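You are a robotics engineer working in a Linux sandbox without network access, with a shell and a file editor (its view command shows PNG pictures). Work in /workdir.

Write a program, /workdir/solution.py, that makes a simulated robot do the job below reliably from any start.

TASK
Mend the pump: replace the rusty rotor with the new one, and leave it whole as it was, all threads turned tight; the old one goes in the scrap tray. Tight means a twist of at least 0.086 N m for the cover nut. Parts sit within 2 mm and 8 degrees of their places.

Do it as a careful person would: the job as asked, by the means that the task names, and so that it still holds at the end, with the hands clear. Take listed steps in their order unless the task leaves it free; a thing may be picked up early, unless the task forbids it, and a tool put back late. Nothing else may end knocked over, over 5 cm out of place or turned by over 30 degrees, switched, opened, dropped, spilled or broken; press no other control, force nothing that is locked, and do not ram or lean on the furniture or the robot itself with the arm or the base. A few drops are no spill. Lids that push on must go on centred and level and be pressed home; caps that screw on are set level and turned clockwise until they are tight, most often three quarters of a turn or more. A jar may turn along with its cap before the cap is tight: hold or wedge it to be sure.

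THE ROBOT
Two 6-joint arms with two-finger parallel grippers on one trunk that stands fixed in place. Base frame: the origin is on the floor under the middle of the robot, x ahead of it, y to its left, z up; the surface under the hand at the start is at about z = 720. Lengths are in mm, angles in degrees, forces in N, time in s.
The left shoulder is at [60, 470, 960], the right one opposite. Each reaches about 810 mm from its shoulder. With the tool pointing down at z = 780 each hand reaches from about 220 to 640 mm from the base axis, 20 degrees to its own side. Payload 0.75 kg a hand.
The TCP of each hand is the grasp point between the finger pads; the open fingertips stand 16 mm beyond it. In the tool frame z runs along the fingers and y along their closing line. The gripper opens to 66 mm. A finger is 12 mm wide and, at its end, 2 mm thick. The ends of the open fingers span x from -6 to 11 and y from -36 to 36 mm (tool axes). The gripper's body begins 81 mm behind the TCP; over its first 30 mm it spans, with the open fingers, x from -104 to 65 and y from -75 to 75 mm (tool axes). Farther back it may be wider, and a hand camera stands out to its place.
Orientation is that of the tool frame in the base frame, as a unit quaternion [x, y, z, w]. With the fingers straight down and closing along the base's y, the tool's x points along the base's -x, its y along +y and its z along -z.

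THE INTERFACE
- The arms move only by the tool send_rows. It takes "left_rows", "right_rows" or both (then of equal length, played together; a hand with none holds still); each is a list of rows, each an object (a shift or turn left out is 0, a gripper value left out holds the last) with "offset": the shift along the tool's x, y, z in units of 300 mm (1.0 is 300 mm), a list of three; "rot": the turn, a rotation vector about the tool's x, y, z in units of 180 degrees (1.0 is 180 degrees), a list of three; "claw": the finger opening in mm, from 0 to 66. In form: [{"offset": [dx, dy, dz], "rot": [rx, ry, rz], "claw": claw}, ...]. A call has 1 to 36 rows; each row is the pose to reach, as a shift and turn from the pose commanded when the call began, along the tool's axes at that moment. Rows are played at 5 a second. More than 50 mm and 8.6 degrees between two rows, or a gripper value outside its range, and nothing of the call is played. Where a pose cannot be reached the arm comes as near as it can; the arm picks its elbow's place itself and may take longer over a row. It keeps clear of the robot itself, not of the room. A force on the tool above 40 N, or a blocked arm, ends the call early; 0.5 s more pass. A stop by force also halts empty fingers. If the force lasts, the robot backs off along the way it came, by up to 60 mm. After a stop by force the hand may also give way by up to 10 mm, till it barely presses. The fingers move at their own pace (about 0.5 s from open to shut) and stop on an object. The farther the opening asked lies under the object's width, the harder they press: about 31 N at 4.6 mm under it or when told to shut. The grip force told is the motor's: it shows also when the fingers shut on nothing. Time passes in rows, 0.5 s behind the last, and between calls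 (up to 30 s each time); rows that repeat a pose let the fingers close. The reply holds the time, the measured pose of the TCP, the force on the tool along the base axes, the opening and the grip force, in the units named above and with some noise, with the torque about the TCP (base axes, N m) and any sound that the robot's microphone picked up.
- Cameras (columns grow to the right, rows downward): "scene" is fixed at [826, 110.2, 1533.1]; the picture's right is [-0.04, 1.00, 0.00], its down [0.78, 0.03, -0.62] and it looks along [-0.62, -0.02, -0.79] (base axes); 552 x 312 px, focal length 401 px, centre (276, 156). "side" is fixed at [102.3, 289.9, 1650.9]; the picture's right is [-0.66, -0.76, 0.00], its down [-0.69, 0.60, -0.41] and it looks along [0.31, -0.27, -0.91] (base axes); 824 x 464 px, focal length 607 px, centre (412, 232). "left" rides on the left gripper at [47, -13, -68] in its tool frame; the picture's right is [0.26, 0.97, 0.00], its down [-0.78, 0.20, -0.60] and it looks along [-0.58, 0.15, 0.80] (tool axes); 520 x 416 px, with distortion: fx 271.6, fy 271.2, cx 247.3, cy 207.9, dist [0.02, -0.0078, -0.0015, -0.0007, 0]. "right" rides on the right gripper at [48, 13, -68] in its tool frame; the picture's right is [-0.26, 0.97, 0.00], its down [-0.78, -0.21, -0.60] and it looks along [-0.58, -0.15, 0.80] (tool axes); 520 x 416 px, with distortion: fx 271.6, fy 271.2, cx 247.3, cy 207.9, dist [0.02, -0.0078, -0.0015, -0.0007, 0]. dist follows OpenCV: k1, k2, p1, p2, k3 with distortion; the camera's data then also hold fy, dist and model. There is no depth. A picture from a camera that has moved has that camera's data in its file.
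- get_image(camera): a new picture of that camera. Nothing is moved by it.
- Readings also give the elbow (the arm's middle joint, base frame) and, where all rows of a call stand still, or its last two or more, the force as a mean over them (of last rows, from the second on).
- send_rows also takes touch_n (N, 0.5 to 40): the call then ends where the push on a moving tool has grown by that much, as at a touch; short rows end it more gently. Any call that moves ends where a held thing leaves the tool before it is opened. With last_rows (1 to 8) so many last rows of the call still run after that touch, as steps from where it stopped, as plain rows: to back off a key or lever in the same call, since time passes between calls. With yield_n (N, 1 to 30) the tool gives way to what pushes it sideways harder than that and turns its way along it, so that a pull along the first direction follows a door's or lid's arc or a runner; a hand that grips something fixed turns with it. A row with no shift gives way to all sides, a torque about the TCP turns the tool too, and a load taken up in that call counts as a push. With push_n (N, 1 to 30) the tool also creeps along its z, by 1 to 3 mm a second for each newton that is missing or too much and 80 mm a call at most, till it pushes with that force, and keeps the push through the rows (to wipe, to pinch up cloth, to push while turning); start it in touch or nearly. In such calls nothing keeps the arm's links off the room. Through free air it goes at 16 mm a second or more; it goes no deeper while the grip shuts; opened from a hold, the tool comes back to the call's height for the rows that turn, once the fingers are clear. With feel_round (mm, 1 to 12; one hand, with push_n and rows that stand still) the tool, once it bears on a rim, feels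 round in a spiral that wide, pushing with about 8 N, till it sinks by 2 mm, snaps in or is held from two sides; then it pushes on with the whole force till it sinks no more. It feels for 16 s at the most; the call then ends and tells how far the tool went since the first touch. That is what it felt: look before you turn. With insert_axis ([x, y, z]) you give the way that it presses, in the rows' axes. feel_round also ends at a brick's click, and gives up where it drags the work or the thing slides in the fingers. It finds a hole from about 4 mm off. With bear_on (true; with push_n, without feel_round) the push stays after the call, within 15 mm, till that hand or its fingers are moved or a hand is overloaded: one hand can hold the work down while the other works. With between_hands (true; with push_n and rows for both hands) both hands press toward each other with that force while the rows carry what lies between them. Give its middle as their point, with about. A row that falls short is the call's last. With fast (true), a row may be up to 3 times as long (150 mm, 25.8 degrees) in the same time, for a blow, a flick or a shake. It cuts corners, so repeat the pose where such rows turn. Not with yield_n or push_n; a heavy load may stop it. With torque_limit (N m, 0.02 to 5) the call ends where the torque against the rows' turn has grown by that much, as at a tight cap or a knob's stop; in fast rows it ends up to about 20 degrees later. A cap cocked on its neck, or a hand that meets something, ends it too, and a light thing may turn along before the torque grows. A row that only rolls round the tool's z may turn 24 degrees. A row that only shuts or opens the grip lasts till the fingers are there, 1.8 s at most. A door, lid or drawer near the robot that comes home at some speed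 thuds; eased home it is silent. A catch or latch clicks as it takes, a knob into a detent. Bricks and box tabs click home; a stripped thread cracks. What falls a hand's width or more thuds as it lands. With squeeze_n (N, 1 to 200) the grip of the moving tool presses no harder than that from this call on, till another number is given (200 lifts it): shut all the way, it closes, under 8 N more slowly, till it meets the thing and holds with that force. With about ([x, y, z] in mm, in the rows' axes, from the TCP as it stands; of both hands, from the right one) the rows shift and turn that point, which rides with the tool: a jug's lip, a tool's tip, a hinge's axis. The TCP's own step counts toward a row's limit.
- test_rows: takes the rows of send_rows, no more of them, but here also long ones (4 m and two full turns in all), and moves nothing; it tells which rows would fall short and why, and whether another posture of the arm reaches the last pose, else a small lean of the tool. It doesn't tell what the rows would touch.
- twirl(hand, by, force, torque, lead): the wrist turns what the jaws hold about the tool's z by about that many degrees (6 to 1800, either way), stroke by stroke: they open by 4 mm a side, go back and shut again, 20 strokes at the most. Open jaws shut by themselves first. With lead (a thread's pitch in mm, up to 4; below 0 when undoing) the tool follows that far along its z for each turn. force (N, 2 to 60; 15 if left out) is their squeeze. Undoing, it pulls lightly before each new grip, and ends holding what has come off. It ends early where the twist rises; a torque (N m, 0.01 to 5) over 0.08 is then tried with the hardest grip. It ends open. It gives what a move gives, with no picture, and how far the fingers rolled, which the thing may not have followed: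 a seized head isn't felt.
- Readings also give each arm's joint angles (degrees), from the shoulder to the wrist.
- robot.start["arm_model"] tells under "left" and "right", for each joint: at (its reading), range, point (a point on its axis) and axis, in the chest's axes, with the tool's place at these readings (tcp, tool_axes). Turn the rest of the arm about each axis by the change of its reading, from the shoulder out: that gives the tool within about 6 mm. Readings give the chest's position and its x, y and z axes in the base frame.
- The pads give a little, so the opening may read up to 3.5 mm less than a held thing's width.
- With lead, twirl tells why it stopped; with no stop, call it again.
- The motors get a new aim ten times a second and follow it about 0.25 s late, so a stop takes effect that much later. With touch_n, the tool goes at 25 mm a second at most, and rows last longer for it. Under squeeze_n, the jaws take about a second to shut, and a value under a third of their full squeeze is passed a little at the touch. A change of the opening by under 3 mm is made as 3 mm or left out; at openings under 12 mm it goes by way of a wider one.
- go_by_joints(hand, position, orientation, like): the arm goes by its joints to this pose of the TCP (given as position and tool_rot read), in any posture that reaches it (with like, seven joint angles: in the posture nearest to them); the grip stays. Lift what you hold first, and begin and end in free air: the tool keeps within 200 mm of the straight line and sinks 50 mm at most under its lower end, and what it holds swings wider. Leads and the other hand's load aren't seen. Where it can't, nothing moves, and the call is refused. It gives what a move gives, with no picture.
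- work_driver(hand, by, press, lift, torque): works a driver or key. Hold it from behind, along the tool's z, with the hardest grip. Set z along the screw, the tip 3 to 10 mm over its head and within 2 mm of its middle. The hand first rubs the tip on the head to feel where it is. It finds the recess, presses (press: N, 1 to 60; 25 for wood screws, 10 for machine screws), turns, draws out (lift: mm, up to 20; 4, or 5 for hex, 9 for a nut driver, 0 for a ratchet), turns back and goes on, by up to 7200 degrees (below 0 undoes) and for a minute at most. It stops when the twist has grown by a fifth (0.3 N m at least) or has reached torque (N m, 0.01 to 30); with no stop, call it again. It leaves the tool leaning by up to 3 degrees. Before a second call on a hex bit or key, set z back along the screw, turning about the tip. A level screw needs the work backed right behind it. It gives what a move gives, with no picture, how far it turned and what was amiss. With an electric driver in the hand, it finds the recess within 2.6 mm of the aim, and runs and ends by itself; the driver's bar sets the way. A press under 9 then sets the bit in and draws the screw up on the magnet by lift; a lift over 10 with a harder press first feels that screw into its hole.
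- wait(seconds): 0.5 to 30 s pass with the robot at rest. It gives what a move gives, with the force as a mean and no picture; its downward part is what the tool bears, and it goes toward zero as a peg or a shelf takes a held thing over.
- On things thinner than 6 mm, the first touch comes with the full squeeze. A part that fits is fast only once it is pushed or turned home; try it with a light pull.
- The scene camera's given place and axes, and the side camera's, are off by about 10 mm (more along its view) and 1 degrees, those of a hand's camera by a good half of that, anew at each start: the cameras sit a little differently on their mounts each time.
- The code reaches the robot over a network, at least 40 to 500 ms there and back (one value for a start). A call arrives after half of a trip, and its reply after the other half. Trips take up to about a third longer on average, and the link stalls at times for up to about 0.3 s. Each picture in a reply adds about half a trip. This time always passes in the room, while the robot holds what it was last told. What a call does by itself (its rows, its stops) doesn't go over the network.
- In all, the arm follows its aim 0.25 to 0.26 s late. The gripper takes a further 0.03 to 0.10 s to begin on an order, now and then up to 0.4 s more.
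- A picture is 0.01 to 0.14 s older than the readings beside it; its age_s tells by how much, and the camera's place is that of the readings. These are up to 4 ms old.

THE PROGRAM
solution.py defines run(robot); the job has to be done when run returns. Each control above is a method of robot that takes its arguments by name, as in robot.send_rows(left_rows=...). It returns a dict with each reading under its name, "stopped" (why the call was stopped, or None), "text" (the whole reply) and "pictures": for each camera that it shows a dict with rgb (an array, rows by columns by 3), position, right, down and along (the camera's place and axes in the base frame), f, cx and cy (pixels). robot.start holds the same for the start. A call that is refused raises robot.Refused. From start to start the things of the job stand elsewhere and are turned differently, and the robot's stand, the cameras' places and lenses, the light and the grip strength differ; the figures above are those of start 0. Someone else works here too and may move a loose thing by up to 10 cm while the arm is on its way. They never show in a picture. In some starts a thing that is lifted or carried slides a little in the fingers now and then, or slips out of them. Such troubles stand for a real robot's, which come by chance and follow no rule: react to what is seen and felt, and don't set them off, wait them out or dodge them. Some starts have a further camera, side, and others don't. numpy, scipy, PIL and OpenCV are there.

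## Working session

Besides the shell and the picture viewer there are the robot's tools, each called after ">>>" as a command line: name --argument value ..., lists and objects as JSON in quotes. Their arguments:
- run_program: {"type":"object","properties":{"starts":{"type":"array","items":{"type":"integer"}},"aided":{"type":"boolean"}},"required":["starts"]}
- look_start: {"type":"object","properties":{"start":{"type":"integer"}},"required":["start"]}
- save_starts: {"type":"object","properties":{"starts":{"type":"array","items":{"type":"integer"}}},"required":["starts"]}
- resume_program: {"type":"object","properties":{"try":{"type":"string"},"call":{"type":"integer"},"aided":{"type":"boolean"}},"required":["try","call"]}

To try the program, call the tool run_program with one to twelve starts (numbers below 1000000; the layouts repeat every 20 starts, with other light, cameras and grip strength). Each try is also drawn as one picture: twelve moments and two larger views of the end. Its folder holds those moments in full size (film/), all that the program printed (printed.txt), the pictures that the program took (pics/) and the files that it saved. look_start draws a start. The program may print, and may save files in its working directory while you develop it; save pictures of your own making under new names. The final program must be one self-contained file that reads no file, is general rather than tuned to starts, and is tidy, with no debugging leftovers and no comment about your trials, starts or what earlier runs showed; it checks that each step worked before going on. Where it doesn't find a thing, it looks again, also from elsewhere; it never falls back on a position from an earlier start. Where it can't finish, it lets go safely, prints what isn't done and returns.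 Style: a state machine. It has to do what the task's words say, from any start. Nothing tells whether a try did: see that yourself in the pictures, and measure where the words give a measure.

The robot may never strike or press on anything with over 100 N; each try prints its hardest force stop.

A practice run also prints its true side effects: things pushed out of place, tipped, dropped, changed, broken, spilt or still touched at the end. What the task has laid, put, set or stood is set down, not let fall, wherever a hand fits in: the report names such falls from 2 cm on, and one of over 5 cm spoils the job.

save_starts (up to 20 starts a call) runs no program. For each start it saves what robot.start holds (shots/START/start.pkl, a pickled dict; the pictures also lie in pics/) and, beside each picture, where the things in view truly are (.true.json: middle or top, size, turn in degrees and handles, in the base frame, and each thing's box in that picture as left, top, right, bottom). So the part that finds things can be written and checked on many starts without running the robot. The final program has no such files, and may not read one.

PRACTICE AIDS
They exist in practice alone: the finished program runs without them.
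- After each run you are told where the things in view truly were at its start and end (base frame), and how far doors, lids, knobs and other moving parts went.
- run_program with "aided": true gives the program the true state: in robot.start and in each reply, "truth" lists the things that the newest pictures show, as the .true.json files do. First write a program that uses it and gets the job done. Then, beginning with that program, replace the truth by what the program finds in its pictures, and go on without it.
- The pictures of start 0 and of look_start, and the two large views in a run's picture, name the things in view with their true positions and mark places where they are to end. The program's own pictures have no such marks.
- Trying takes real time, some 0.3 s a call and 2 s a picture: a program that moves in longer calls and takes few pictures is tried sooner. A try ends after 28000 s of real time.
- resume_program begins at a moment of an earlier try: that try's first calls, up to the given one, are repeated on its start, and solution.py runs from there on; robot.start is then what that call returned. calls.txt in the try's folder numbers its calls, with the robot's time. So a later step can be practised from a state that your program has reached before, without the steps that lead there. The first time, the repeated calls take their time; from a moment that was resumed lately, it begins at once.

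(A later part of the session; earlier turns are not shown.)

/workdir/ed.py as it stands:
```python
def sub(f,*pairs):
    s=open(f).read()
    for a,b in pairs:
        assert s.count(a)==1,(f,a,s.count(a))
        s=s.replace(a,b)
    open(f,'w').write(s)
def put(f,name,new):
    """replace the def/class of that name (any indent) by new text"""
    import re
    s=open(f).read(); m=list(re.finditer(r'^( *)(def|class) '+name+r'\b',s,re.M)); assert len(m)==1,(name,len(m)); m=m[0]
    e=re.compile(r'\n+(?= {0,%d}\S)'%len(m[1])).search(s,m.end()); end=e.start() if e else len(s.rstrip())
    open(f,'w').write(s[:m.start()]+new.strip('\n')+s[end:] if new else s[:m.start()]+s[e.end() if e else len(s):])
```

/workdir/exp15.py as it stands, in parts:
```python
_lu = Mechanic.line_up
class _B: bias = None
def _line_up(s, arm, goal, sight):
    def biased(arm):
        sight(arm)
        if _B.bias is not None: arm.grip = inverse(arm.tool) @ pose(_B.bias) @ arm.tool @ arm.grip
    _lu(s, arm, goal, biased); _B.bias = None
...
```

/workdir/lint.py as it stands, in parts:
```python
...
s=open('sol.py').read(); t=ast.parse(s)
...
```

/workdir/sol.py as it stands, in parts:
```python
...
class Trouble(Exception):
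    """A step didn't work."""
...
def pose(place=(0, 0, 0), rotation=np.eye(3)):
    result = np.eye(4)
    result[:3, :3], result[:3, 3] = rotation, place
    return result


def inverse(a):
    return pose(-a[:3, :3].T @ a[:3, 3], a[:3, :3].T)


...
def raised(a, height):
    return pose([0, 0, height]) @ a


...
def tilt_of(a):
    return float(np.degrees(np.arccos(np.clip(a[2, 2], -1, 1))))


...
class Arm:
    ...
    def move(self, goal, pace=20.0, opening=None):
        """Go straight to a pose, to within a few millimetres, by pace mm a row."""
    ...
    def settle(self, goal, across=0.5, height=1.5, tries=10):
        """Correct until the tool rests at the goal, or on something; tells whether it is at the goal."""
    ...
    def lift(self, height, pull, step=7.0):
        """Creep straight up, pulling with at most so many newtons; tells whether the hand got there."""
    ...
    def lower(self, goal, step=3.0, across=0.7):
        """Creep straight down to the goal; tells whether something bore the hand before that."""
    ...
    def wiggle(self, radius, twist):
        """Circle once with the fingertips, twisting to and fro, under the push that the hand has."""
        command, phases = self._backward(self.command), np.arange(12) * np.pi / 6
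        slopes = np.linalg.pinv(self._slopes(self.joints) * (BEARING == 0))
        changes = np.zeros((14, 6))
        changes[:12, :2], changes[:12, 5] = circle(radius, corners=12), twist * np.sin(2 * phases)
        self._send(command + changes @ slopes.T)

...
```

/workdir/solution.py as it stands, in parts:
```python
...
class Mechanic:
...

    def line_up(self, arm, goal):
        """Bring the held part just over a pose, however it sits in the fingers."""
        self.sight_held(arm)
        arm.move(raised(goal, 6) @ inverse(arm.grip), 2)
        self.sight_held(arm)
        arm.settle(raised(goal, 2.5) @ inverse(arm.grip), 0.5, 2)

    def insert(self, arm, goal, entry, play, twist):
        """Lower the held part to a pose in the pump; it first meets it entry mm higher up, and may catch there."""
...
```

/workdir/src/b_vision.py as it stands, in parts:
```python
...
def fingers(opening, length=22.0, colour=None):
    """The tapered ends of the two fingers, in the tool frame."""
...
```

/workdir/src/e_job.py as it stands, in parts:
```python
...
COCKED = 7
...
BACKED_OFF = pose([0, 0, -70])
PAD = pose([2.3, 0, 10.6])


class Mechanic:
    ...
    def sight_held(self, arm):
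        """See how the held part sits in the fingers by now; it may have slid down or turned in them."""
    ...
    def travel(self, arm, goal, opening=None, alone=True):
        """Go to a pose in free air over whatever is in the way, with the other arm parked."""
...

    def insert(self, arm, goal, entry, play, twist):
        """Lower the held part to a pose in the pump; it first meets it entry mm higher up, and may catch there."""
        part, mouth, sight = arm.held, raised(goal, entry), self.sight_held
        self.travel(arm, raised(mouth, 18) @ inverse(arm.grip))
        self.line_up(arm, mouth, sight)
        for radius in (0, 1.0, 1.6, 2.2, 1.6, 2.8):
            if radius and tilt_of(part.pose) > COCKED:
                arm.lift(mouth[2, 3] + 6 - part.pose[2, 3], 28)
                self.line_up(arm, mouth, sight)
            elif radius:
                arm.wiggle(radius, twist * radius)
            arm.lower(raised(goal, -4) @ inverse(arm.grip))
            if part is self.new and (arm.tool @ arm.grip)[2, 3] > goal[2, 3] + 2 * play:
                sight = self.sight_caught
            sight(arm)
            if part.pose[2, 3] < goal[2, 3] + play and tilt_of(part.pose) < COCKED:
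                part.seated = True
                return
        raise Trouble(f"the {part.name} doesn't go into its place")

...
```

```bash
cd /workdir && cat src/c_arm.py
```

```text
# ---------------------------------------------------------------- an arm with its hand camera

UPPER_ARM = np.array([59.55, 0.0, 300.0])
FOREARM = 300.0
HAND = 199.7
JOINT_LOW = np.array([-170, -100, 22, -170, -100, -172])
JOINT_HIGH = np.array([170, 69, 175, 170, 124, 172])
BEARING = np.array([0, 1, 0.5, 0, 0, 0])


class Arm:
    """Moves one hand in the bench frame, though its joints are soft, sticky and misread.

    The calibration holds six joint offsets, a shift of the arm's foot, and the shift and turn of
    the camera on its mount. Every sight of the pump or the fingers refines it.
    """

    def __init__(self, robot, name):
        self.robot, self.name = robot, name
        self.sign = -1 if name == "left" else 1
        start = robot.start
        self.shoulder = np.add(start["arm_model"][name]["point"][1], np.round(start["chest position"]))
        self._read(start)
        self.command, self.command_known = self._forward(self.joints), False
        self.mount = inverse(self.command) @ View(start["pictures"][name]).camera
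        self.held, self.grip = None, None
        self.set_bench(pose())

    def set_bench(self, bench):
        """Work in this frame from now on, with a fresh calibration."""
        self.base = inverse(bench)
        self.calibration = np.zeros(15)
        self.doubt = spread([4, 0.7, 1, 3, 3, 4], [30, 30, 10], [8] * 3, [0.7] * 3)

    # Kinematics and readings

    def _forward(self, joints):
        axes = turn_z(self.sign * joints[0]) @ turn_y(joints[1])
        place = self.shoulder + axes @ UPPER_ARM
        axes = axes @ turn_y(joints[2])
        place = place + axes[:, 2] * FOREARM
        axes = axes @ turn_z(self.sign * joints[3]) @ turn_y(joints[4]) @ turn_z(self.sign * joints[5])
        return pose(place + axes[:, 2] * HAND, axes)

    def _backward(self, tool):
        """The joint angles for a pose, or for each of a stack of poses."""
        x, y, z = (tool[..., :3, 3] - HAND * tool[..., :3, 2] - self.shoulder).T
        upper, crank = norm(UPPER_ARM), np.arctan2(UPPER_ARM[0], UPPER_ARM[2])
        bend = np.arccos(np.clip((x * x + y * y + z * z - upper ** 2 - FOREARM ** 2) / (2 * upper * FOREARM), -1, 1))
        lean = np.arctan2(np.hypot(x, y), z) - np.arctan2(FOREARM * np.sin(bend), upper + FOREARM * np.cos(bend))
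        swing = np.arctan2(y, x)
        forearm = Rotation.from_euler("ZY", np.array([swing, lean + bend]).T)
        rest = (forearm.inv().as_matrix() @ tool[..., :3, :3]).T
        return np.degrees([self.sign * swing, lean - crank, bend + crank,
                           self.sign * np.arctan2(rest[2, 1], rest[2, 0]), np.arccos(np.clip(rest[2, 2], -1, 1)),
                           self.sign * np.arctan2(rest[1, 2], -rest[0, 2])]).T

    def _slopes(self, joints):
        here = self._forward(joints)
        return np.array([difference(self._forward(joints + step), here) for step in np.eye(6) * 1e-3]).T * 1e3

    def _read(self, reply):
        """Take in a reply; the tool's pose sharpens the coarsely rounded joint angles."""
        self.reply = {key: value for key, value in reply.items() if key != "pictures"}
        joints = np.delete(reply[self.name + "_joint angles"], 2)
        tool = pose(reply[self.name + "_position"], Rotation.from_quat(reply[self.name + "_tool_rot"]).as_matrix())
        slopes = self._slopes(joints)
        error = difference(tool, self._forward(joints))
        self.joints = joints + np.linalg.solve(slopes.T @ slopes + 4 * np.eye(6), slopes.T @ error)
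        self.opening = reply[self.name + "_width"]
        self.pull, self.twist = -reply[self.name + "_contact_force"][2], reply[self.name + "_torque"][2]

    def _tool(self, calibration, joints):
        return pose(calibration[6:9]) @ self.base @ self._forward(joints + calibration[:6])

    def _lens(self, calibration):
        return nudged(self.mount, calibration[9:])

    @property
    def tool(self):
        """Where the tool truly is."""
        return self._tool(self.calibration, self.joints)

    def joints_for(self, goal):
        return wrap(self._backward(inverse(pose(self.calibration[6:9]) @ self.base) @ goal) - self.calibration[:6])

    def reaches(self, goal, spare=0.0):
        joints = self.joints_for(goal)
        return np.all((joints > JOINT_LOW + spare) & (joints < JOINT_HIGH - spare * (np.arange(6) == 5)), axis=-1)

    def within_reach(self, goal):
        """The pose drawn toward the shoulder, stood more upright and rolled off the wrist's stop, as far as needed."""
        inward = unit((apply(self.base, self.shoulder) - goal[:3, 3]) * [1, 1, 0])
        for _ in range(100):
            joints = self.joints_for(goal)
            if joints[2] < JOINT_LOW[2] + 8:
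                goal = pose(5 * inward) @ goal
            elif joints[4] > JOINT_HIGH[4] - 4:
                goal = nudged(goal, np.r_[0, 0, 0, 2 * unit(np.cross(UP, goal[:3, 2]))])
        excess = self.joints_for(goal)[5] - np.clip(self.joints_for(goal)[5], JOINT_LOW[5] + 1, JOINT_HIGH[5] - 1)
        return turned(goal, -self.sign * excess)

    def roll_left(self, way, tool=None):
        """How far the wrist can roll on, counter-clockwise for way 1 and clockwise for -1."""
        return JOINT_HIGH[5] + way * self.sign * (self.joints if tool is None else self.joints_for(tool))[5]

    def upright(self, place, yaw=0.0):
        """The tool pointing down at a place, turned by yaw from the robot's forward direction."""
        return pose(place, turn_z(yaw + yaw_of(self.base)) @ DOWN)

    # Motion

    def _friction(self, joints):
        """How far each joint sags from its command, and half the band in which it sticks."""
        tool = self._forward(joints)
        sag = 0.00285 * norm((tool[:3, 3] - self.shoulder)[:2])
        return np.array([0, sag, 0.42, 0, 0, 0]), np.array([0.1, 0.42 + sag / 2, 0.33, 0.1, 0.1, 0.15])

    def _play(self, changes, opening=None, **options):
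        """Shift and turn the command in its own axes, row by row; tells whether all rows ran."""
        rows = [{"offset": (row[:3] / 300).tolist(), "rot": (row[3:] / 180).tolist()} for row in changes]
        if opening is not None:
            rows[0]["claw"] = float(np.clip(opening, 0, 66))
        self._read(self.robot.send_rows(**{self.name + "_rows": rows}, **options))
        self.command = self.command @ nudged(pose(), changes[-1])
        ran = not self.reply["stopped"] and "out of reach" not in self.reply["text"]
        if not ran:
            self.command = self._forward(self.joints - 0.75 * self._friction(self.joints)[0])
            self.command_known = False
        if self.held and not -3.5 < self.opening - self.held.hold.width < 6:
            part = self.release()
            part.lost, part.dropped, part.seated = True, True, False
            raise Trouble(f"the {part.name} slipped out of the fingers")
        return ran

    def _send(self, path, **options):
        """Command the poses of these joint angles in turn; the first is neared in steps if it is far."""
        def change_to(joints):
            return difference(inverse(self.command) @ self._forward(joints), pose())

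        first = change_to(path[0])
        steps = int(max(norm(first[:3]) / 49, norm(first[3:]) / 8.5)) + 1
        near = steps == 1 or self._play(np.outer(np.arange(1, steps) / steps, first))
        return near and self._play([change_to(joints) for joints in path], **options)

    def _aim(self, joints, course):
        """The command under which the arm, moving on this course, has these joint angles."""
        sag, band = self._friction(joints)
        return joints - sag + band * np.clip(course / 0.15, -1, 1)

    def roll(self, angle, pace=20.0, **options):
        """Turn the wrist alone, counter-clockwise as seen from behind the hand."""
        angles = np.r_[np.linspace(0, angle, int(abs(angle) / pace) + 2)[1:], angle]
        return self._play(np.outer(angles, [0, 0, 0, 0, 0, -1]), **options)

    def anchor(self):
        """In free air, replace a command that a stop has left unknown by a known one."""
        if self.command_known:
            return
        joints = self._aim(self.joints, 0)
        command = self._forward(joints)
        with suppress(self.robot.Refused):
            self._read(self.robot.go_by_joints(
                hand=self.name, position=command[:3, 3].tolist(), like=np.insert(joints, 2, 0).tolist(),
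                orientation=Rotation.from_matrix(command[:3, :3]).as_quat().tolist()))
            self.command, self.command_known = command, not self.reply["stopped"]

    def move(self, goal, pace=20.0, opening=None):
        """Go straight to a pose, to within a few millimetres, by pace mm a row."""
        if not self.reaches(goal):
            raise Trouble(f"the {self.name} hand can't reach that far")
        twist = self.sign * (self.joints[5] - self.joints_for(goal)[5])
        going = abs(twist) < 100 or self.roll(twist - 40 * np.sign(twist))
        start = self.tool
        change = difference(goal, start)
        count = int(max(norm(change[:3]) / pace, norm(change[3:]) / 6)) + 1
        path = np.array([self.joints_for(nudged(start, change * share)) for share in np.linspace(0, 1, count + 1)])
        aims = [self._aim(joints, course * count) for joints, course in zip(path[1:], np.diff(path, axis=0))]
        for first in range(0, count, 35):
            piece = aims[first:first + 35]
            going = going and self._send(piece + piece[-1:], opening=opening)
        if not going:
            raise Trouble(f"the {self.name} hand was stopped on its way")

    def correct(self, goal, press=0.0):
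        """One feedback step toward a near pose, stepping over each joint's sticking band.

        With press, shoulder and elbow don't steer but bear down by that many degrees more.
        """
        weights = np.array([3, 3, 0 if press else 3, 1.5, 1.5, 4])
        slopes = self._slopes(self.joints) * weights[:, None] * (BEARING * press == 0)
        error = difference(self._forward(self.joints_for(goal)), self._forward(self.joints))
        step = np.linalg.solve(slopes.T @ slopes + 2 * np.eye(6), slopes.T @ (error * weights))
        sag, band = self._friction(self.joints)
        command = self._backward(self.command)
        slack = np.maximum(band - np.sign(step) * (command + sag - self.joints), 0)
        command += slack * np.clip(step / [0.04, 0.15, 0.15, 0.15, 0.1, 0.2], -1, 1) ** 3 + press * BEARING
        shares = np.r_[np.linspace(0, 1, int(abs(error[2]) / 2) + 2)[1:], 1]
        if not self._send(command + 0.85 * np.outer(shares, step)):
            raise Trouble(f"the {self.name} hand was stopped")

    def settle(self, goal, across=0.5, height=1.5, tries=10):
        """Correct until the tool rests at the goal, or on something; tells whether it is at the goal."""
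        for attempt in range(tries):
            error, leeway = difference(goal, self.tool), 1 + max(attempt - 3, 0) / 6
            if max(norm(error[:2]) / across, abs(error[2]) / height, norm(error[3:]) / 1.2) < leeway:
                return True
            if self.pressing() > 1:
                break
            self.correct(goal)
        return False

    def lift(self, height, pull, step=7.0):
        """Creep straight up, pulling with at most so many newtons; tells whether the hand got there."""
        start = self.tool
        for _ in range(int(2 * height / step) + 8):
            risen = self.tool[2, 3] - start[2, 3]
            if risen > height or self.pull > pull:
                break
            self.correct(raised(start, risen + step))
        return risen > height

    def lower(self, goal, step=3.0, across=0.7):
        """Creep straight down to the goal; tells whether something bore the hand before that."""
        stuck = 0
        for _ in range(50):
            error = difference(goal, self.tool)
            if error[2] > -0.7 or stuck >= 3:
                break
            drop = min(step if norm(error[:2]) < across else 1.5, -error[2])
            self.correct(raised(goal, -error[2] - drop), 0.25 * bool(stuck))
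            sunk = goal[2, 3] - self.tool[2, 3] - error[2]
            if sunk < 1.3 and self.pull < -9:
                stuck += 2
            else:
                stuck = stuck + 1 if sunk < 0.4 and (stuck or self.pressing() > 0) else 0
        return stuck >= 3

    def wiggle(self, radius, twist):
        """Circle once with the fingertips, twisting to and fro, under the push that the hand has."""
        command, phases = self._backward(self.command), np.arange(12) * np.pi / 6
        slopes = np.linalg.pinv(self._slopes(self.joints) * (BEARING == 0))
        changes = np.zeros((14, 6))
        changes[:12, :2], changes[:12, 5] = circle(radius, corners=12), twist * np.sin(2 * phases)
        self._send(command + changes @ slopes.T)

    def pressing(self):
        """By how many degrees the shoulder's command bears down beyond its sticking band."""
        return self._backward(self.command)[1] - self._aim(self.joints, 1)[1]

    def relax(self, push=0.0):
        """Centre each joint in its sticking band; a push of 1 or -1 just about sinks or lifts the hand."""
        self._send([self._aim(self.joints, 0) + push * self._friction(self.joints)[1] * (BEARING > 0)])

    def jaws(self, opening):
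        """Set the fingers; a stop halts them, so the order is then given once more."""
        if not any(self._play(np.zeros((3, 6)), opening) for _ in range(2)):
            raise Trouble(f"the {self.name} fingers were stopped")

    def release(self):
        """Count the held part as left where it is now, and give it."""
        part, self.held = self.held, None
        part.pose = self.tool @ self.grip
        return part

    # Sight

    def _camera(self, view, calibration):
        return self._tool(calibration, view.joints) @ self._lens(calibration)

    def look(self):
        view = View(self.robot.get_image(camera=self.name)["pictures"][self.name])
        view.joints = self.joints
        view.camera = self._camera(view, self.calibration)
        view.maps["free"] = view.beside(finger_bulk(self.opening), 2, self._lens(self.calibration))
        return view

    def sight_fingers(self):
        """Find the camera's place on the hand from the fingers at three openings."""
        shots = []
        for opening in (20, 42, 66):
            self.jaws(opening)
            view = View(self.robot.get_image(camera=self.name)["pictures"][self.name])
            shots.append((view, fingers(self.opening, colour="dark"), self._lens))
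        shifts = grid(np.arange(-18, 19, 1.5), np.arange(-18, 19, 1.5), np.arange(-28, 29, 4)) @ self.mount[:3, :3].T
        contrast = 0
        for view, solids, _ in shots:
            dark = cv2.GaussianBlur((view.maps["value"] < 90).astype(np.float32), (0, 0), 2)
            for _, points, outward, _ in visible_edges(view, solids, self.mount):
                for side in (-1, 1):
                    probes = (points + 2 * side * outward)[::4] - shifts[:, None]
                    contrast = contrast - side * view.sample(dark, view.project(probes, self.mount)).sum(1)
        guess = np.r_[self.calibration[:9], shifts[np.argmax(contrast)], 0, 0, 0]
        fit = Fit(shots, self.calibration, self.doubt, (10, 6, 3, 2), guess)
        if fit.score > 0.6:
            self.calibration, self.doubt = fit.values, fit.covariance
        return fit.score > 0.6

    def sight_pump(self, view, solids, search=0):
        """Refine the calibration on the pump, sought up to search mm from where it should be."""
        shots = [(view, solids, functools.partial(self._camera, view))]
        doubt = self.doubt + spread([0, 0.02, 0.03, 0.08, 0.08, 0.1], [0.25] * 3, [0] * 6)
        fits = [Fit(shots, self.calibration, doubt, (8, 4, 2, 2))]
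        steps = np.arange(-search, search + 1, 2.5)
        shifts = grid(steps, steps, [0])
        for roll in np.arange(-search, search + 1, 30) / 5 if search else ():
            guess = self.calibration + roll * np.eye(15)[5]
            view.camera = self._camera(view, guess)
            guess[6:9] -= shifts[pump_likeness(view, shifted_poses(shifts)).argmax()]
            fits.append(Fit(shots, self.calibration, doubt, (16, 12, 8, 8, 5, 3, 2, 2), guess))
        fit = max(fits, key=lambda fit: fit.hits * fit.score)
        found = fit.score > 0.5 and fit.hits > 50
        if found:
            self.calibration, self.doubt = fit.values, fit.covariance
        view.camera = self._camera(view, self.calibration)
        return found

    def recalibrate(self, views, solids, calibration, doubt):
        """Begin anew from an earlier calibration, and fit it to all views at once; tells whether they agree."""
        shots = [(view, solids, functools.partial(self._camera, view)) for view in views]
        fit = Fit(shots, calibration, doubt, (8, 5, 3, 2, 2), self.calibration)
        self.calibration, self.doubt = fit.values, fit.covariance
        for view in views:
            view.camera = self._camera(view, self.calibration)
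        return fit.score > 0.65
```

```bash
cd /workdir && cat li.sh lg.sh ev.sh; W=170 ./li.sh 056_start182 790 1200 'zzzz' | head -150
```

```text
#!/bin/bash
# li.sh RUN from to : compact log of rotor handling
W=${W:-140} ./lg.sh $1 $2 $3 'correct|\. right|\. left|fit \[view[0-9]*\] [0-9]* [0-9.]* \[|sight |merit|props|best_views|is_gone|travel|roll|sight_held|route|sight_loose|arrange|reach_for|note_seated' | grep -E "TRUTH|STATE|lift|lower|wiggle|insert|line_up|TROUBLE|sight_caught|SAYS|$4"
#!/bin/bash
# lg.sh RUN [from] [to] [extra grep -v pattern]: compact log
awk -v a=${2:-0} -v b=${3:-99999} '{n=substr($1,2)+0} /^\[/{p=(n>=a&&n<=b)} p' runs/$1/log.txt | grep -v -E "${4:-XXXX}" | sed -E -e 's/ lean -?0.0 -?0.0//g' -e 's/  +/ /g' -e 's/\[ /[/g' -e 's/send_rows //' -e 's/-> (None|True) //' -e 's/ Job//' | cut -c1-${W:-200}
#!/bin/bash
# ev.sh RUN...: states and troubles
for r in "$@"; do echo "## $r: $(grep -E '=== STATE' runs/$r/log.txt | sed -E 's/^\[([0-9]+) .*STATE (.*)/\1:\2/' | grep -v check | tr '\n' ' ') $(tail -1 runs/$r/log.txt)"; grep -E "TROUBLE|REFUSED|CRASH| seek | find |SAYS.*(reach|body|force|block)" runs/$r/log.txt | awk '!/TROUBLE/ || $1!=p {print} /TROUBLE/{p=$1}' | sed -E -e 's/  +/ /g' -e 's/\[view[^]]*\]//g' | cut -c1-${W:-190}; done
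[817 1403s] === STATE fit_new_rotor
[829 1444s] TRUTH rotor [-69. 0. 32.] y-83.0 t87
[834 1453s] TRUTH rotor [-91. 174. 46.] y-170.0 t101
[836 1456s] TRUTH rotor [-92. 175. 21.] y-169.0 t101
[839 1461s] lower left <-93.1 160.6 -12.1 yaw -90 lean 0.2 -5.2 v> across=3 at <-91.4 159.1 18.1 yaw -90 lean 0.5 -5.8 v> press 0.24
[840 1461s] TRUTH rotor [-90. 173. 13.] y-169.0 t101
[860 1496s] TRUTH rotor [-90. 173. 28.] y-168.0 t101
[865 1509s] TRUTH rotor [-91. 29. 65.] y132.0 t3
[867 1512s] TRUTH rotor [-92. 30. 42.] y133.0 t1
[867 1512s] move left <-96.9 39.3 50.7 yaw 116 lean -21.3 51.3 v> 2 TROUBLE the left hand can't reach that far
[867 1512s] touch_down left <-93.0 30.0 0.0 yaw -45> TROUBLE the left hand can't reach that far
[867 1512s] set_down left <-93.0 30.0 0.0 yaw -45> TROUBLE the left hand can't reach that far
[867 1512s] fit_new_rotor TROUBLE the left hand can't reach that far
[867 1512s] === STATE recover
[876 1528s] lift left 45 28 at <-91.6 40.1 107.4 yaw 90 lean -0.5 60.3 v> press -2.27
[876 1528s] === STATE check
[880 1535s] TRUTH rotor [2. 9. 151.] y139.0 t58
[882 1537s] TRUTH rotor [8. -2. 150.] y49.0 t58
[884 1539s] TRUTH rotor [-1. -8. 150.] y-41.0 t57
[886 1542s] TRUTH rotor [-8. 1. 150.] y-131.0 t57
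[886 1542s] === STATE clear_away
[890 1552s] TRUTH rotor [-127. 2. 65.] y112.0 t2
[892 1555s] TRUTH rotor [-127. 0. 50.] y97.0 t1; rusty rotor [54. 165. 35.] y-133.0 t0
[894 1559s] SAYS left hand out of reach, approached as far as the arm can: row 1 (row 1: the arm would meet the robot's body; short by 21.0 mm and 2.0 degrees)
[894 1559s] lower left <-126.6 12.7 17.8 yaw 80 lean 9.5 57.7 v> TROUBLE the left hand was stopped
[894 1559s] touch_down left <-129.0 3.0 0.0 yaw -90> TROUBLE the left hand was stopped
[894 1559s] set_down left <-129.0 3.0 0.0 yaw -90> TROUBLE the left hand was stopped
[894 1559s] clear_away TROUBLE the left hand was stopped
[894 1559s] === STATE recover
[897 1564s] lift left 45 28 at <-123.6 9.6 96.1 yaw 75 lean 8.6 60.6 v> press -0.97
[897 1564s] === STATE check
[901 1570s] TRUTH rotor [1. 8. 152.] y136.0 t57
[903 1572s] TRUTH rotor [7. -2. 151.] y46.0 t57
[905 1575s] TRUTH rotor [-1. -8. 151.] y-44.0 t56
[907 1577s] TRUTH rotor [-7. 0. 151.] y-134.0 t57
[909 1583s] TRUTH rotor [28. 112. 147.] y-123.0 t57
[911 1585s] TRUTH rotor [37. 105. 146.] y-34.0 t57
[913 1588s] TRUTH rotor [45. 113. 147.] y56.0 t57
[915 1590s] TRUTH rotor [36. 121. 146.] y147.0 t57
[915 1590s] === STATE clear_away
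[917 1597s] SAYS stopped in row 16 (left hand): the force on the tool passed its limit at 40 N (the readings are from after the stop); the commanded pose is now the measu
[917 1597s] move left <-92.3 198.6 81.8 yaw -10 lean 57.7 -9.5 v> 12 None TROUBLE the left hand was stopped on its way
[917 1597s] set_down left <-102.0 201.0 0.0 yaw 180> TROUBLE the left hand was stopped on its way
[917 1597s] clear_away TROUBLE the left hand was stopped on its way
[917 1597s] === STATE recover
[926 1612s] lift left 45 28 at <-76.7 189.2 139.0 yaw -6 lean 51.7 -7.5 v> press -2.34
[926 1612s] === STATE check
[930 1619s] TRUTH rotor [1. 9. 152.] y136.0 t57; rusty rotor [54. 165. 35.] y-132.0 t0
[932 1621s] TRUTH rotor [8. -2. 151.] y46.0 t57
[934 1624s] TRUTH rotor [-1. -9. 151.] y-44.0 t57
[936 1626s] TRUTH rotor [-7. 0. 151.] y-134.0 t56
[936 1626s] === STATE clear_away
[940 1635s] TRUTH rotor [-94. 192. 83.] y27.0 t1; rusty rotor [59. 160. 36.] y-132.0 t12
[942 1639s] TRUTH rotor [-85. 183. 71.] y26.0 t6; rusty rotor [63. 154. 34.] y-131.0 t27
[945 1646s] lower left <-92.0 198.5 18.6 yaw -10 lean 56.7 -9.5 v> across=3 at <-88.2 200.7 66.1 yaw -8 lean 57.1 -9.1 v> press 2.27
[946 1646s] TRUTH rotor [-99. 202. 52.] y29.0 t3; rusty rotor [77. 142. 25.] y-108.0 t79
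[946 1646s] touch_down left <-102.0 201.0 0.0 yaw 180> TROUBLE the new rotor doesn't come to stand at the right height
[946 1646s] set_down left <-102.0 201.0 0.0 yaw 180> TROUBLE the new rotor doesn't come to stand at the right height
[946 1646s] clear_away TROUBLE the new rotor doesn't come to stand at the right height
[946 1646s] === STATE recover
[955 1662s] lift left 45 28 at <-88.8 199.8 115.2 yaw -8 lean 57.4 -8.9 v> press -2.64
[955 1662s] === STATE check
[958 1668s] TRUTH rotor [2. 7. 150.] y135.0 t56; rusty rotor [86. 135. 17.] y-124.0 t101
[960 1671s] TRUTH rotor [8. -2. 150.] y45.0 t56
[962 1673s] TRUTH rotor [-1. -8. 151.] y-45.0 t56
[964 1675s] TRUTH rotor [-7. 0. 151.] y-135.0 t56
[964 1675s] === STATE clear_away
[968 1687s] TRUTH rotor [-73. -7. 67.] y136.0 t8
[968 1687s] move left <-79.5 4.4 61.1 yaw 115 lean -20.2 48.2 v> 4 TROUBLE the left hand can't reach that far
[968 1687s] touch_down left <-75.0 -6.0 0.0 yaw -45> TROUBLE the left hand can't reach that far
[968 1687s] set_down left <-75.0 -6.0 0.0 yaw -45> TROUBLE the left hand can't reach that far
[968 1687s] clear_away TROUBLE the left hand can't reach that far
[968 1687s] === STATE recover
[976 1701s] lift left 45 28 at <-75.5 5.4 134.3 yaw 98 lean -8.3 58.1 v> press -2.11
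[976 1701s] === STATE check
[980 1708s] TRUTH rotor [1. 7. 149.] y129.0 t50
[982 1710s] TRUTH rotor [7. -2. 149.] y39.0 t50
[984 1712s] TRUTH rotor [-1. -8. 149.] y-51.0 t50
[986 1715s] TRUTH rotor [-7. 0. 147.] y-141.0 t50
[986 1715s] === STATE clear_away
[988 1724s] SAYS left hand out of reach, approached as far as the arm can: row 26 (row 26: joint 4 at its end (1 is at the shoulder); short by 5.0 mm and 6.0 degrees)
[988 1724s] move left <-52.5 121.4 143.9 yaw 115 lean -20.2 48.2 v> 12 None TROUBLE the left hand was stopped on its way
[988 1724s] set_down left <-48.0 111.0 0.0 yaw -45> TROUBLE the left hand was stopped on its way
[988 1724s] clear_away TROUBLE the left hand was stopped on its way
[988 1724s] === STATE recover
[991 1728s] lift left 45 28 at <-44.8 102.6 199.5 yaw 153 lean -32.0 41.5 v> press -0.51
[991 1728s] === STATE check
[994 1732s] SAYS left hand out of reach, approached as far as the arm can: row 1 (row 1: joint 4 at its end (1 is at the shoulder); short by 5.0 mm and 3.0 degrees)
[994 1732s] move left <0.0 0.0 170.0 yaw 80 v> 12 None TROUBLE the left hand was stopped on its way
[994 1732s] look_round left [0 0 170] TROUBLE the left hand was stopped on its way
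[994 1732s] check TROUBLE the left hand was stopped on its way
[994 1732s] === STATE recover
[1002 1746s] lift left 45 28 at <-45.6 100.9 247.9 yaw -137 lean -31.7 43.0 v> press -2.14
[1002 1746s] === STATE check
[1004 1747s] SAYS left hand out of reach, approached as far as the arm can: row 1 (row 1: joint 4 at its end (1 is at the shoulder); short by 9.0 mm and 5.0 degrees)
[1004 1747s] move left <0.0 0.0 170.0 yaw 80 v> 12 None TROUBLE the left hand was stopped on its way
[1004 1747s] look_round left [0 0 170] TROUBLE the left hand was stopped on its way
[1004 1747s] check TROUBLE the left hand was stopped on its way
[1004 1747s] === STATE recover
[1010 1757s] lift left 45 28 at <-46.0 101.0 298.7 yaw -138 lean -31.9 44.5 v> press -1.82
[1010 1757s] === STATE check
[1012 1759s] SAYS left hand out of reach, approached as far as the arm can: row 1 (row 1: joint 4 at its end (1 is at the shoulder); short by 10.0 mm and 5.0 degrees)
[1012 1759s] move left <0.0 0.0 170.0 yaw 80 v> 12 None TROUBLE the left hand was stopped on its way
[1012 1759s] look_round left [0 0 170] TROUBLE the left hand was stopped on its way
[1012 1759s] check TROUBLE the left hand was stopped on its way
[1012 1759s] === STATE recover
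[1017 1770s] SAYS left hand out of reach, approached as far as the arm can: row 1 (row 1: the arm can't take that pose from this posture; short by 2.0 mm and 8.0 degrees)
[1017 1770s] lift left 45 28 TROUBLE the left hand was stopped
[1017 1770s] recover TROUBLE the left hand was stopped
[1017 1770s] === STATE recover
[1021 1780s] lift CRASH Traceback (most recent call last):
 File "solution.py", line 767, in lift
 if arm.held and (arm.held.seated or not arm.lift(45, 28)):
 File "solution.py", line 767, in lift
[1021 1780s] === STATE recover
[1025 1787s] lift left 45 28 at <-49.3 103.5 407.1 yaw -152 lean -33.5 52.1 v> press 0.39
[1025 1787s] === STATE check
[1028 1793s] TRUTH rotor [1. 8. 150.] y129.0 t50
[1030 1796s] TRUTH rotor [6. -1. 149.] y39.0 t50
[1032 1798s] TRUTH rotor [-2. -7. 149.] y-51.0 t50
[1034 1800s] TRUTH rotor [-8. 1. 150.] y-141.0 t50
[1034 1800s] === STATE clear_away
[1036 1809s] SAYS left hand out of reach, approached as far as the arm can: row 26 (row 26: joint 4 at its end (1 is at the shoulder); short by 6.0 mm and 6.0 degrees)
[1036 1809s] move left <-52.5 121.4 143.9 yaw 115 lean -20.2 48.2 v> 12 None TROUBLE the left hand was stopped on its way
[1036 1809s] set_down left <-48.0 111.0 0.0 yaw -45> TROUBLE the left hand was stopped on its way
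[1036 1809s] clear_away TROUBLE the left hand was stopped on its way
[1036 1809s] === STATE recover
[1039 1814s] lift left 45 28 at <-46.1 102.1 201.5 yaw 152 lean -31.7 41.6 v> press -0.39
[1039 1814s] === STATE check
[1042 1817s] SAYS left hand out of reach, approached as far as the arm can: row 1 (row 1: joint 4 at its end (1 is at the shoulder); short by 7.0 mm and 5.0 degrees)
[1042 1817s] move left <0.0 0.0 170.0 yaw 80 v> 12 None TROUBLE the left hand was stopped on its way
[1042 1817s] look_round left [0 0 170] TROUBLE the left hand was stopped on its way
[1042 1817s] check TROUBLE the left hand was stopped on its way
[1042 1817s] === STATE recover
[1049 1829s] lift left 45 28 at <-46.6 102.8 248.8 yaw -137 lean -32.0 42.6 v> press -1.91
[1049 1829s] === STATE check
[1051 1831s] SAYS left hand out of reach, approached as far as the arm can: row 1 (row 1: joint 4 at its end (1 is at the shoulder); short by 6.0 mm and 3.0 degrees)
[1051 1831s] move left <0.0 0.0 170.0 yaw 80 v> 12 None TROUBLE the left hand was stopped on its way
[1051 1831s] look_round left [0 0 170] TROUBLE the left hand was stopped on its way
[1051 1831s] check TROUBLE the left hand was stopped on its way
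[1051 1831s] === STATE recover
[1058 1843s] lift left 45 28 at <-47.2 100.5 298.7 yaw -139 lean -31.3 44.2 v> press -2.33
[1058 1843s] === STATE check
[1060 1850s] SAYS left hand out of reach, approached as far as the arm can: row 24 (row 24: joint 4 at its end (1 is at the shoulder); short by 4.0 mm and 4.0 degrees)
[1060 1850s] move left <0.0 0.0 170.0 yaw 80 v> 12 None TROUBLE the left hand was stopped on its way
[1060 1850s] look_round left [0 0 170] TROUBLE the left hand was stopped on its way
[1060 1850s] check TROUBLE the left hand was stopped on its way
[1060 1850s] === STATE recover
[1061 1853s] SAYS left hand out of reach, approached as far as the arm can: row 9 (row 9: the arm can't take that pose from this posture; short by 21.0 mm and 9.0 degrees
[1061 1853s] lift left 45 28 TROUBLE the left hand was stopped
```

```bash
cd /workdir && mkdir -p bak/v13a && cp src/*.py bak/v13a/ && cp bak/v12/b_vision.py /tmp/b12.py && diff /tmp/b12.py src/b_vision.py; cat ed.py; cat exp15.py
```

```text
186c186,187
<     that lie on an edge, and score is their share of the visible ones.
---
>     that lie on an edge, score is their share of the visible ones, and extent is how many small patches
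>     of the pictures they fall into.
191c192
<         self.covariance, self.hits, self.score = covariance, 0, 0.0
---
>         self.covariance, self.hits, self.score, self.extent = covariance, 0, 0.0, 0
205c206,208
<         self.hits = int((np.abs(self._errors(self.values)) < 1.0).sum())
---
>         on_edge = np.abs(self._errors(self.values)) < 1.0
>         self.hits = int(on_edge.sum())
>         self.extent = len(np.unique(np.vstack([pixels for *_, pixels, _ in self.matches])[on_edge] // 5, axis=0))
def sub(f,*pairs):
    s=open(f).read()
    for a,b in pairs:
        assert s.count(a)==1,(f,a,s.count(a))
        s=s.replace(a,b)
    open(f,'w').write(s)
def put(f,name,new):
    """replace the def/class of that name (any indent) by new text"""
    import re
    s=open(f).read(); m=list(re.finditer(r'^( *)(def|class) '+name+r'\b',s,re.M)); assert len(m)==1,(name,len(m)); m=m[0]
    e=re.compile(r'\n+(?= {0,%d}\S)'%len(m[1])).search(s,m.end()); end=e.start() if e else len(s.rstrip())
    open(f,'w').write(s[:m.start()]+new.strip('\n')+s[end:] if new else s[:m.start()]+s[e.end() if e else len(s):])

_lu = Mechanic.line_up
class _B: bias = None
def _line_up(s, arm, goal, sight):
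    def biased(arm):
        sight(arm)
        if _B.bias is not None: arm.grip = inverse(arm.tool) @ pose(_B.bias) @ arm.tool @ arm.grip
    _lu(s, arm, goal, biased); _B.bias = None
Mechanic.line_up = _line_up
def experiment(job, robot):
    while job.state and job.state != "fit_new_rotor": job.step()
    for k, (x, y) in enumerate([(0, 0), (1.6, 0), (-1.6, 0), (0, 1.6), (0, -1.6), (0, 0), (1.2, 1.2), (-1.2, -1.2)]):
        _B.bias = np.array([x, y, 0.]); log("TRIAL", k, x, y); seen = []; job.setbacks.clear(); n0 = _D.n
        while job.state and job.state != "put_cover_on":
            if job.state not in ("check", "recover"): seen.append(job.state)
            job.step()
        t = _D.known["rotor"]; print(k, (x, y), seen, _D.n - n0, np.array(t["centre"]) - _D.origin, t["tilt"], t["yaw"])
        if not job.state or k == 7: break
        try:
            arm, grasp, goal = job.arrange(job.new, job.spots_for(job.new))
            job.take(arm, job.new, grasp); job.set_down(arm, goal); job.state = "check"
        except Trouble as e: print("out:", e); job.state = "recover"
```

```bash
cd /workdir && cp bak/v12/b_vision.py src/b_vision.py && python - <<'E'
from ed import *
f='src/e_job.py'
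sub(f,("PAD = pose([2.3, 0, 10.6])\n",""))
put(f,'sight_caught','')
put(f,'line_up','''
    def line_up(self, arm, goal):
        """Bring the held part just over a pose, however it sits in the fingers."""
        self.sight_held(arm)
        arm.move(raised(goal, 6) @ inverse(arm.grip), 2)
        self.sight_held(arm)
        arm.settle(raised(goal, 2.5) @ inverse(arm.grip), 0.5, 2)
''')
put(f,'insert','''
    def insert(self, arm, goal, entry, play, twist):
        """Lower the held part to a pose in the pump; it first meets it entry mm higher up, and may catch there."""
        part, mouth = arm.held, raised(goal, entry)
        self.travel(arm, raised(mouth, 18) @ inverse(arm.grip))
        self.line_up(arm, mouth)
        for radius in (0, 1.0, 1.6, 2.2, 1.6, 2.8):
            if radius and tilt_of(part.pose) > COCKED:
                arm.lift(mouth[2, 3] + 6 - part.pose[2, 3], 28)
                self.line_up(arm, mouth)
            elif radius:
                arm.wiggle(radius, twist * radius)
            arm.lower(raised(goal, -4) @ inverse(arm.grip))
            self.sight_held(arm)
            if part.pose[2, 3] < goal[2, 3] + play and tilt_of(part.pose) < COCKED:
                part.seated = True
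                return
        raise Trouble(f"the {part.name} doesn't go into its place")
''')
sub('exp15.py',('''def _line_up(s, arm, goal, sight):
    def biased(arm):
        sight(arm)
        if _B.bias is not None: arm.grip = inverse(arm.tool) @ pose(_B.bias) @ arm.tool @ arm.grip
    _lu(s, arm, goal, biased); _B.bias = None
''','''def _line_up(s, arm, goal):
    sight = s.sight_held
    def biased(arm):
        v = sight(arm)
        if _B.bias is not None: arm.grip = inverse(arm.tool) @ pose(_B.bias) @ arm.tool @ arm.grip
        return v
    s.sight_held = biased
    try: _lu(s, arm, goal)
    finally: del s.sight_held; _B.bias = None
'''))
E
sed -n '/def sight_held/,/# Moving about/p' src/e_job.py; python lint.py; grep -n "sight_caught" *.py | head; python build.py --resume 053_start182 425 --exp exp15.py
```

```text
    def sight_held(self, arm):
        """See how the held part sits in the fingers by now; it may have slid down or turned in them."""
        part = arm.held
        view = self.look(arm)
        part.pose = arm.tool @ arm.grip
        guesses = [raised(part.pose, -slide) for slide in np.arange(0, np.clip(part.overhang(arm.tool) - 3, 1, 25), 7)]
        guesses += [turned(part.pose, yaw) for yaw in (-8, 8, -16, 16, -25, 25) if part not in self.nuts]
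        if self.sight(part, [view], IN_HAND, FAR, arm.tool[:3, :3], guesses):
            arm.grip = inverse(arm.tool) @ part.pose
        return view

    # Moving about
unknown attrs ['start', 'send_rows', 'Refused', 'go_by_joints', 'get_image']
unused defs []
unused attrs []
long []
sol.py:1355:    def sight_caught(self, arm):
sol.py:1554:                sight = self.sight_caught
solution.py:1355:    def sight_caught(self, arm):
solution.py:1554:                sight = self.sight_caught
```

>>> resume_program --try "053_start182" --call 425 --aided true

```text
start 182: the program ran to its end; ended at 1145 s after 257 calls; force stops 0; side effects: none; picture: runs/057_start182/film.png
truly, at the start (base frame, mm): rotor middle [328.0, -213.0, 751.0], turned 35.0 degrees; pump cover middle [370.0, 20.0, 786.0], turned -90.0 degrees; cover nut middle [370.0, 68.0, 788.0], turned -90.0 degrees; cover nut middle [370.0, -28.0, 788.0], turned -90.0 degrees; rusty rotor middle [370.0, 20.0, 781.0], turned -90.0 degrees; scrap top [410.0, 190.0, 724.0], turned -90.0 degrees; rotor rest middle [318.0, -172.0, 731.0], turned -115.0 degrees; scrap tray middle [410.0, 190.0, 735.0], turned -90.0 degrees; leaflet middle [634.0, -62.0, 853.0], turned -90.0 degrees; folded blue shorts middle [329.0, -462.0, 744.0], turned -89.0 degrees; folded blue shorts middle [333.0, -458.0, 728.0], turned -91.0 degrees; kitchen roll middle [620.0, 220.0, 835.0], turned 90.0 degrees
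truly, at the end (base frame, mm): outer rotor ring middle [370.0, 23.0, 767.0], turned -90.0 degrees; rotor middle [369.0, 9.0, 785.0], turned 173.0 degrees; pump cover middle [430.0, -121.0, 732.0], turned 46.0 degrees; cover nut middle [278.0, 115.0, 725.0], turned -30.0 degrees; cover nut middle [287.0, -84.0, 725.0], turned 59.0 degrees; rusty rotor middle [412.0, 194.0, 755.0], turned -135.0 degrees; scrap top [410.0, 190.0, 724.0], turned -90.0 degrees; folded blue shorts middle [329.0, -462.0, 744.0], turned -89.0 degrees; folded blue shorts middle [333.0, -458.0, 728.0], turned -91.0 degrees; rotor rest middle [318.0, -172.0, 731.0], turned -115.0 degrees; scrap tray middle [410.0, 190.0, 735.0], turned -90.0 degrees; kitchen roll middle [620.0, 220.0, 835.0], turned 90.0 degrees
Setback in fit_new_rotor: the new rotor doesn't go into its place
Setback in clear_away: the new rotor didn't stay as it was set down
Setback in fit_new_rotor: the right hand can't reach that far
Setback in clear_away: there is no room for the new rotor
Setback in clear_away: there is no room for the new rotor
Setback in clear_away: there is no room for the new rotor
Setback in clear_away: there is no room for the new rotor
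Setback in clear_away: there is no room for the new rotor
Setback in clear_away: there is no room for the new rotor
Setback in clear_away: there is no room for the new rotor
Setback in clear_away: there is no room for the new rotor
Stopped, as there is no room for the new rotor. Not done: fit new rotor, put cover on, put nut on
0 (0, 0) ['fit_new_rotor', 'clear_away', 'fit_new_rotor', 'clear_away', 'clear_away', 'clear_away', 'clear_away', 'clear_away', 'clear_away', 'clear_away', 'clear_away', 'finish'] 257 [  0. -10. 148.] 91 -168.0
```

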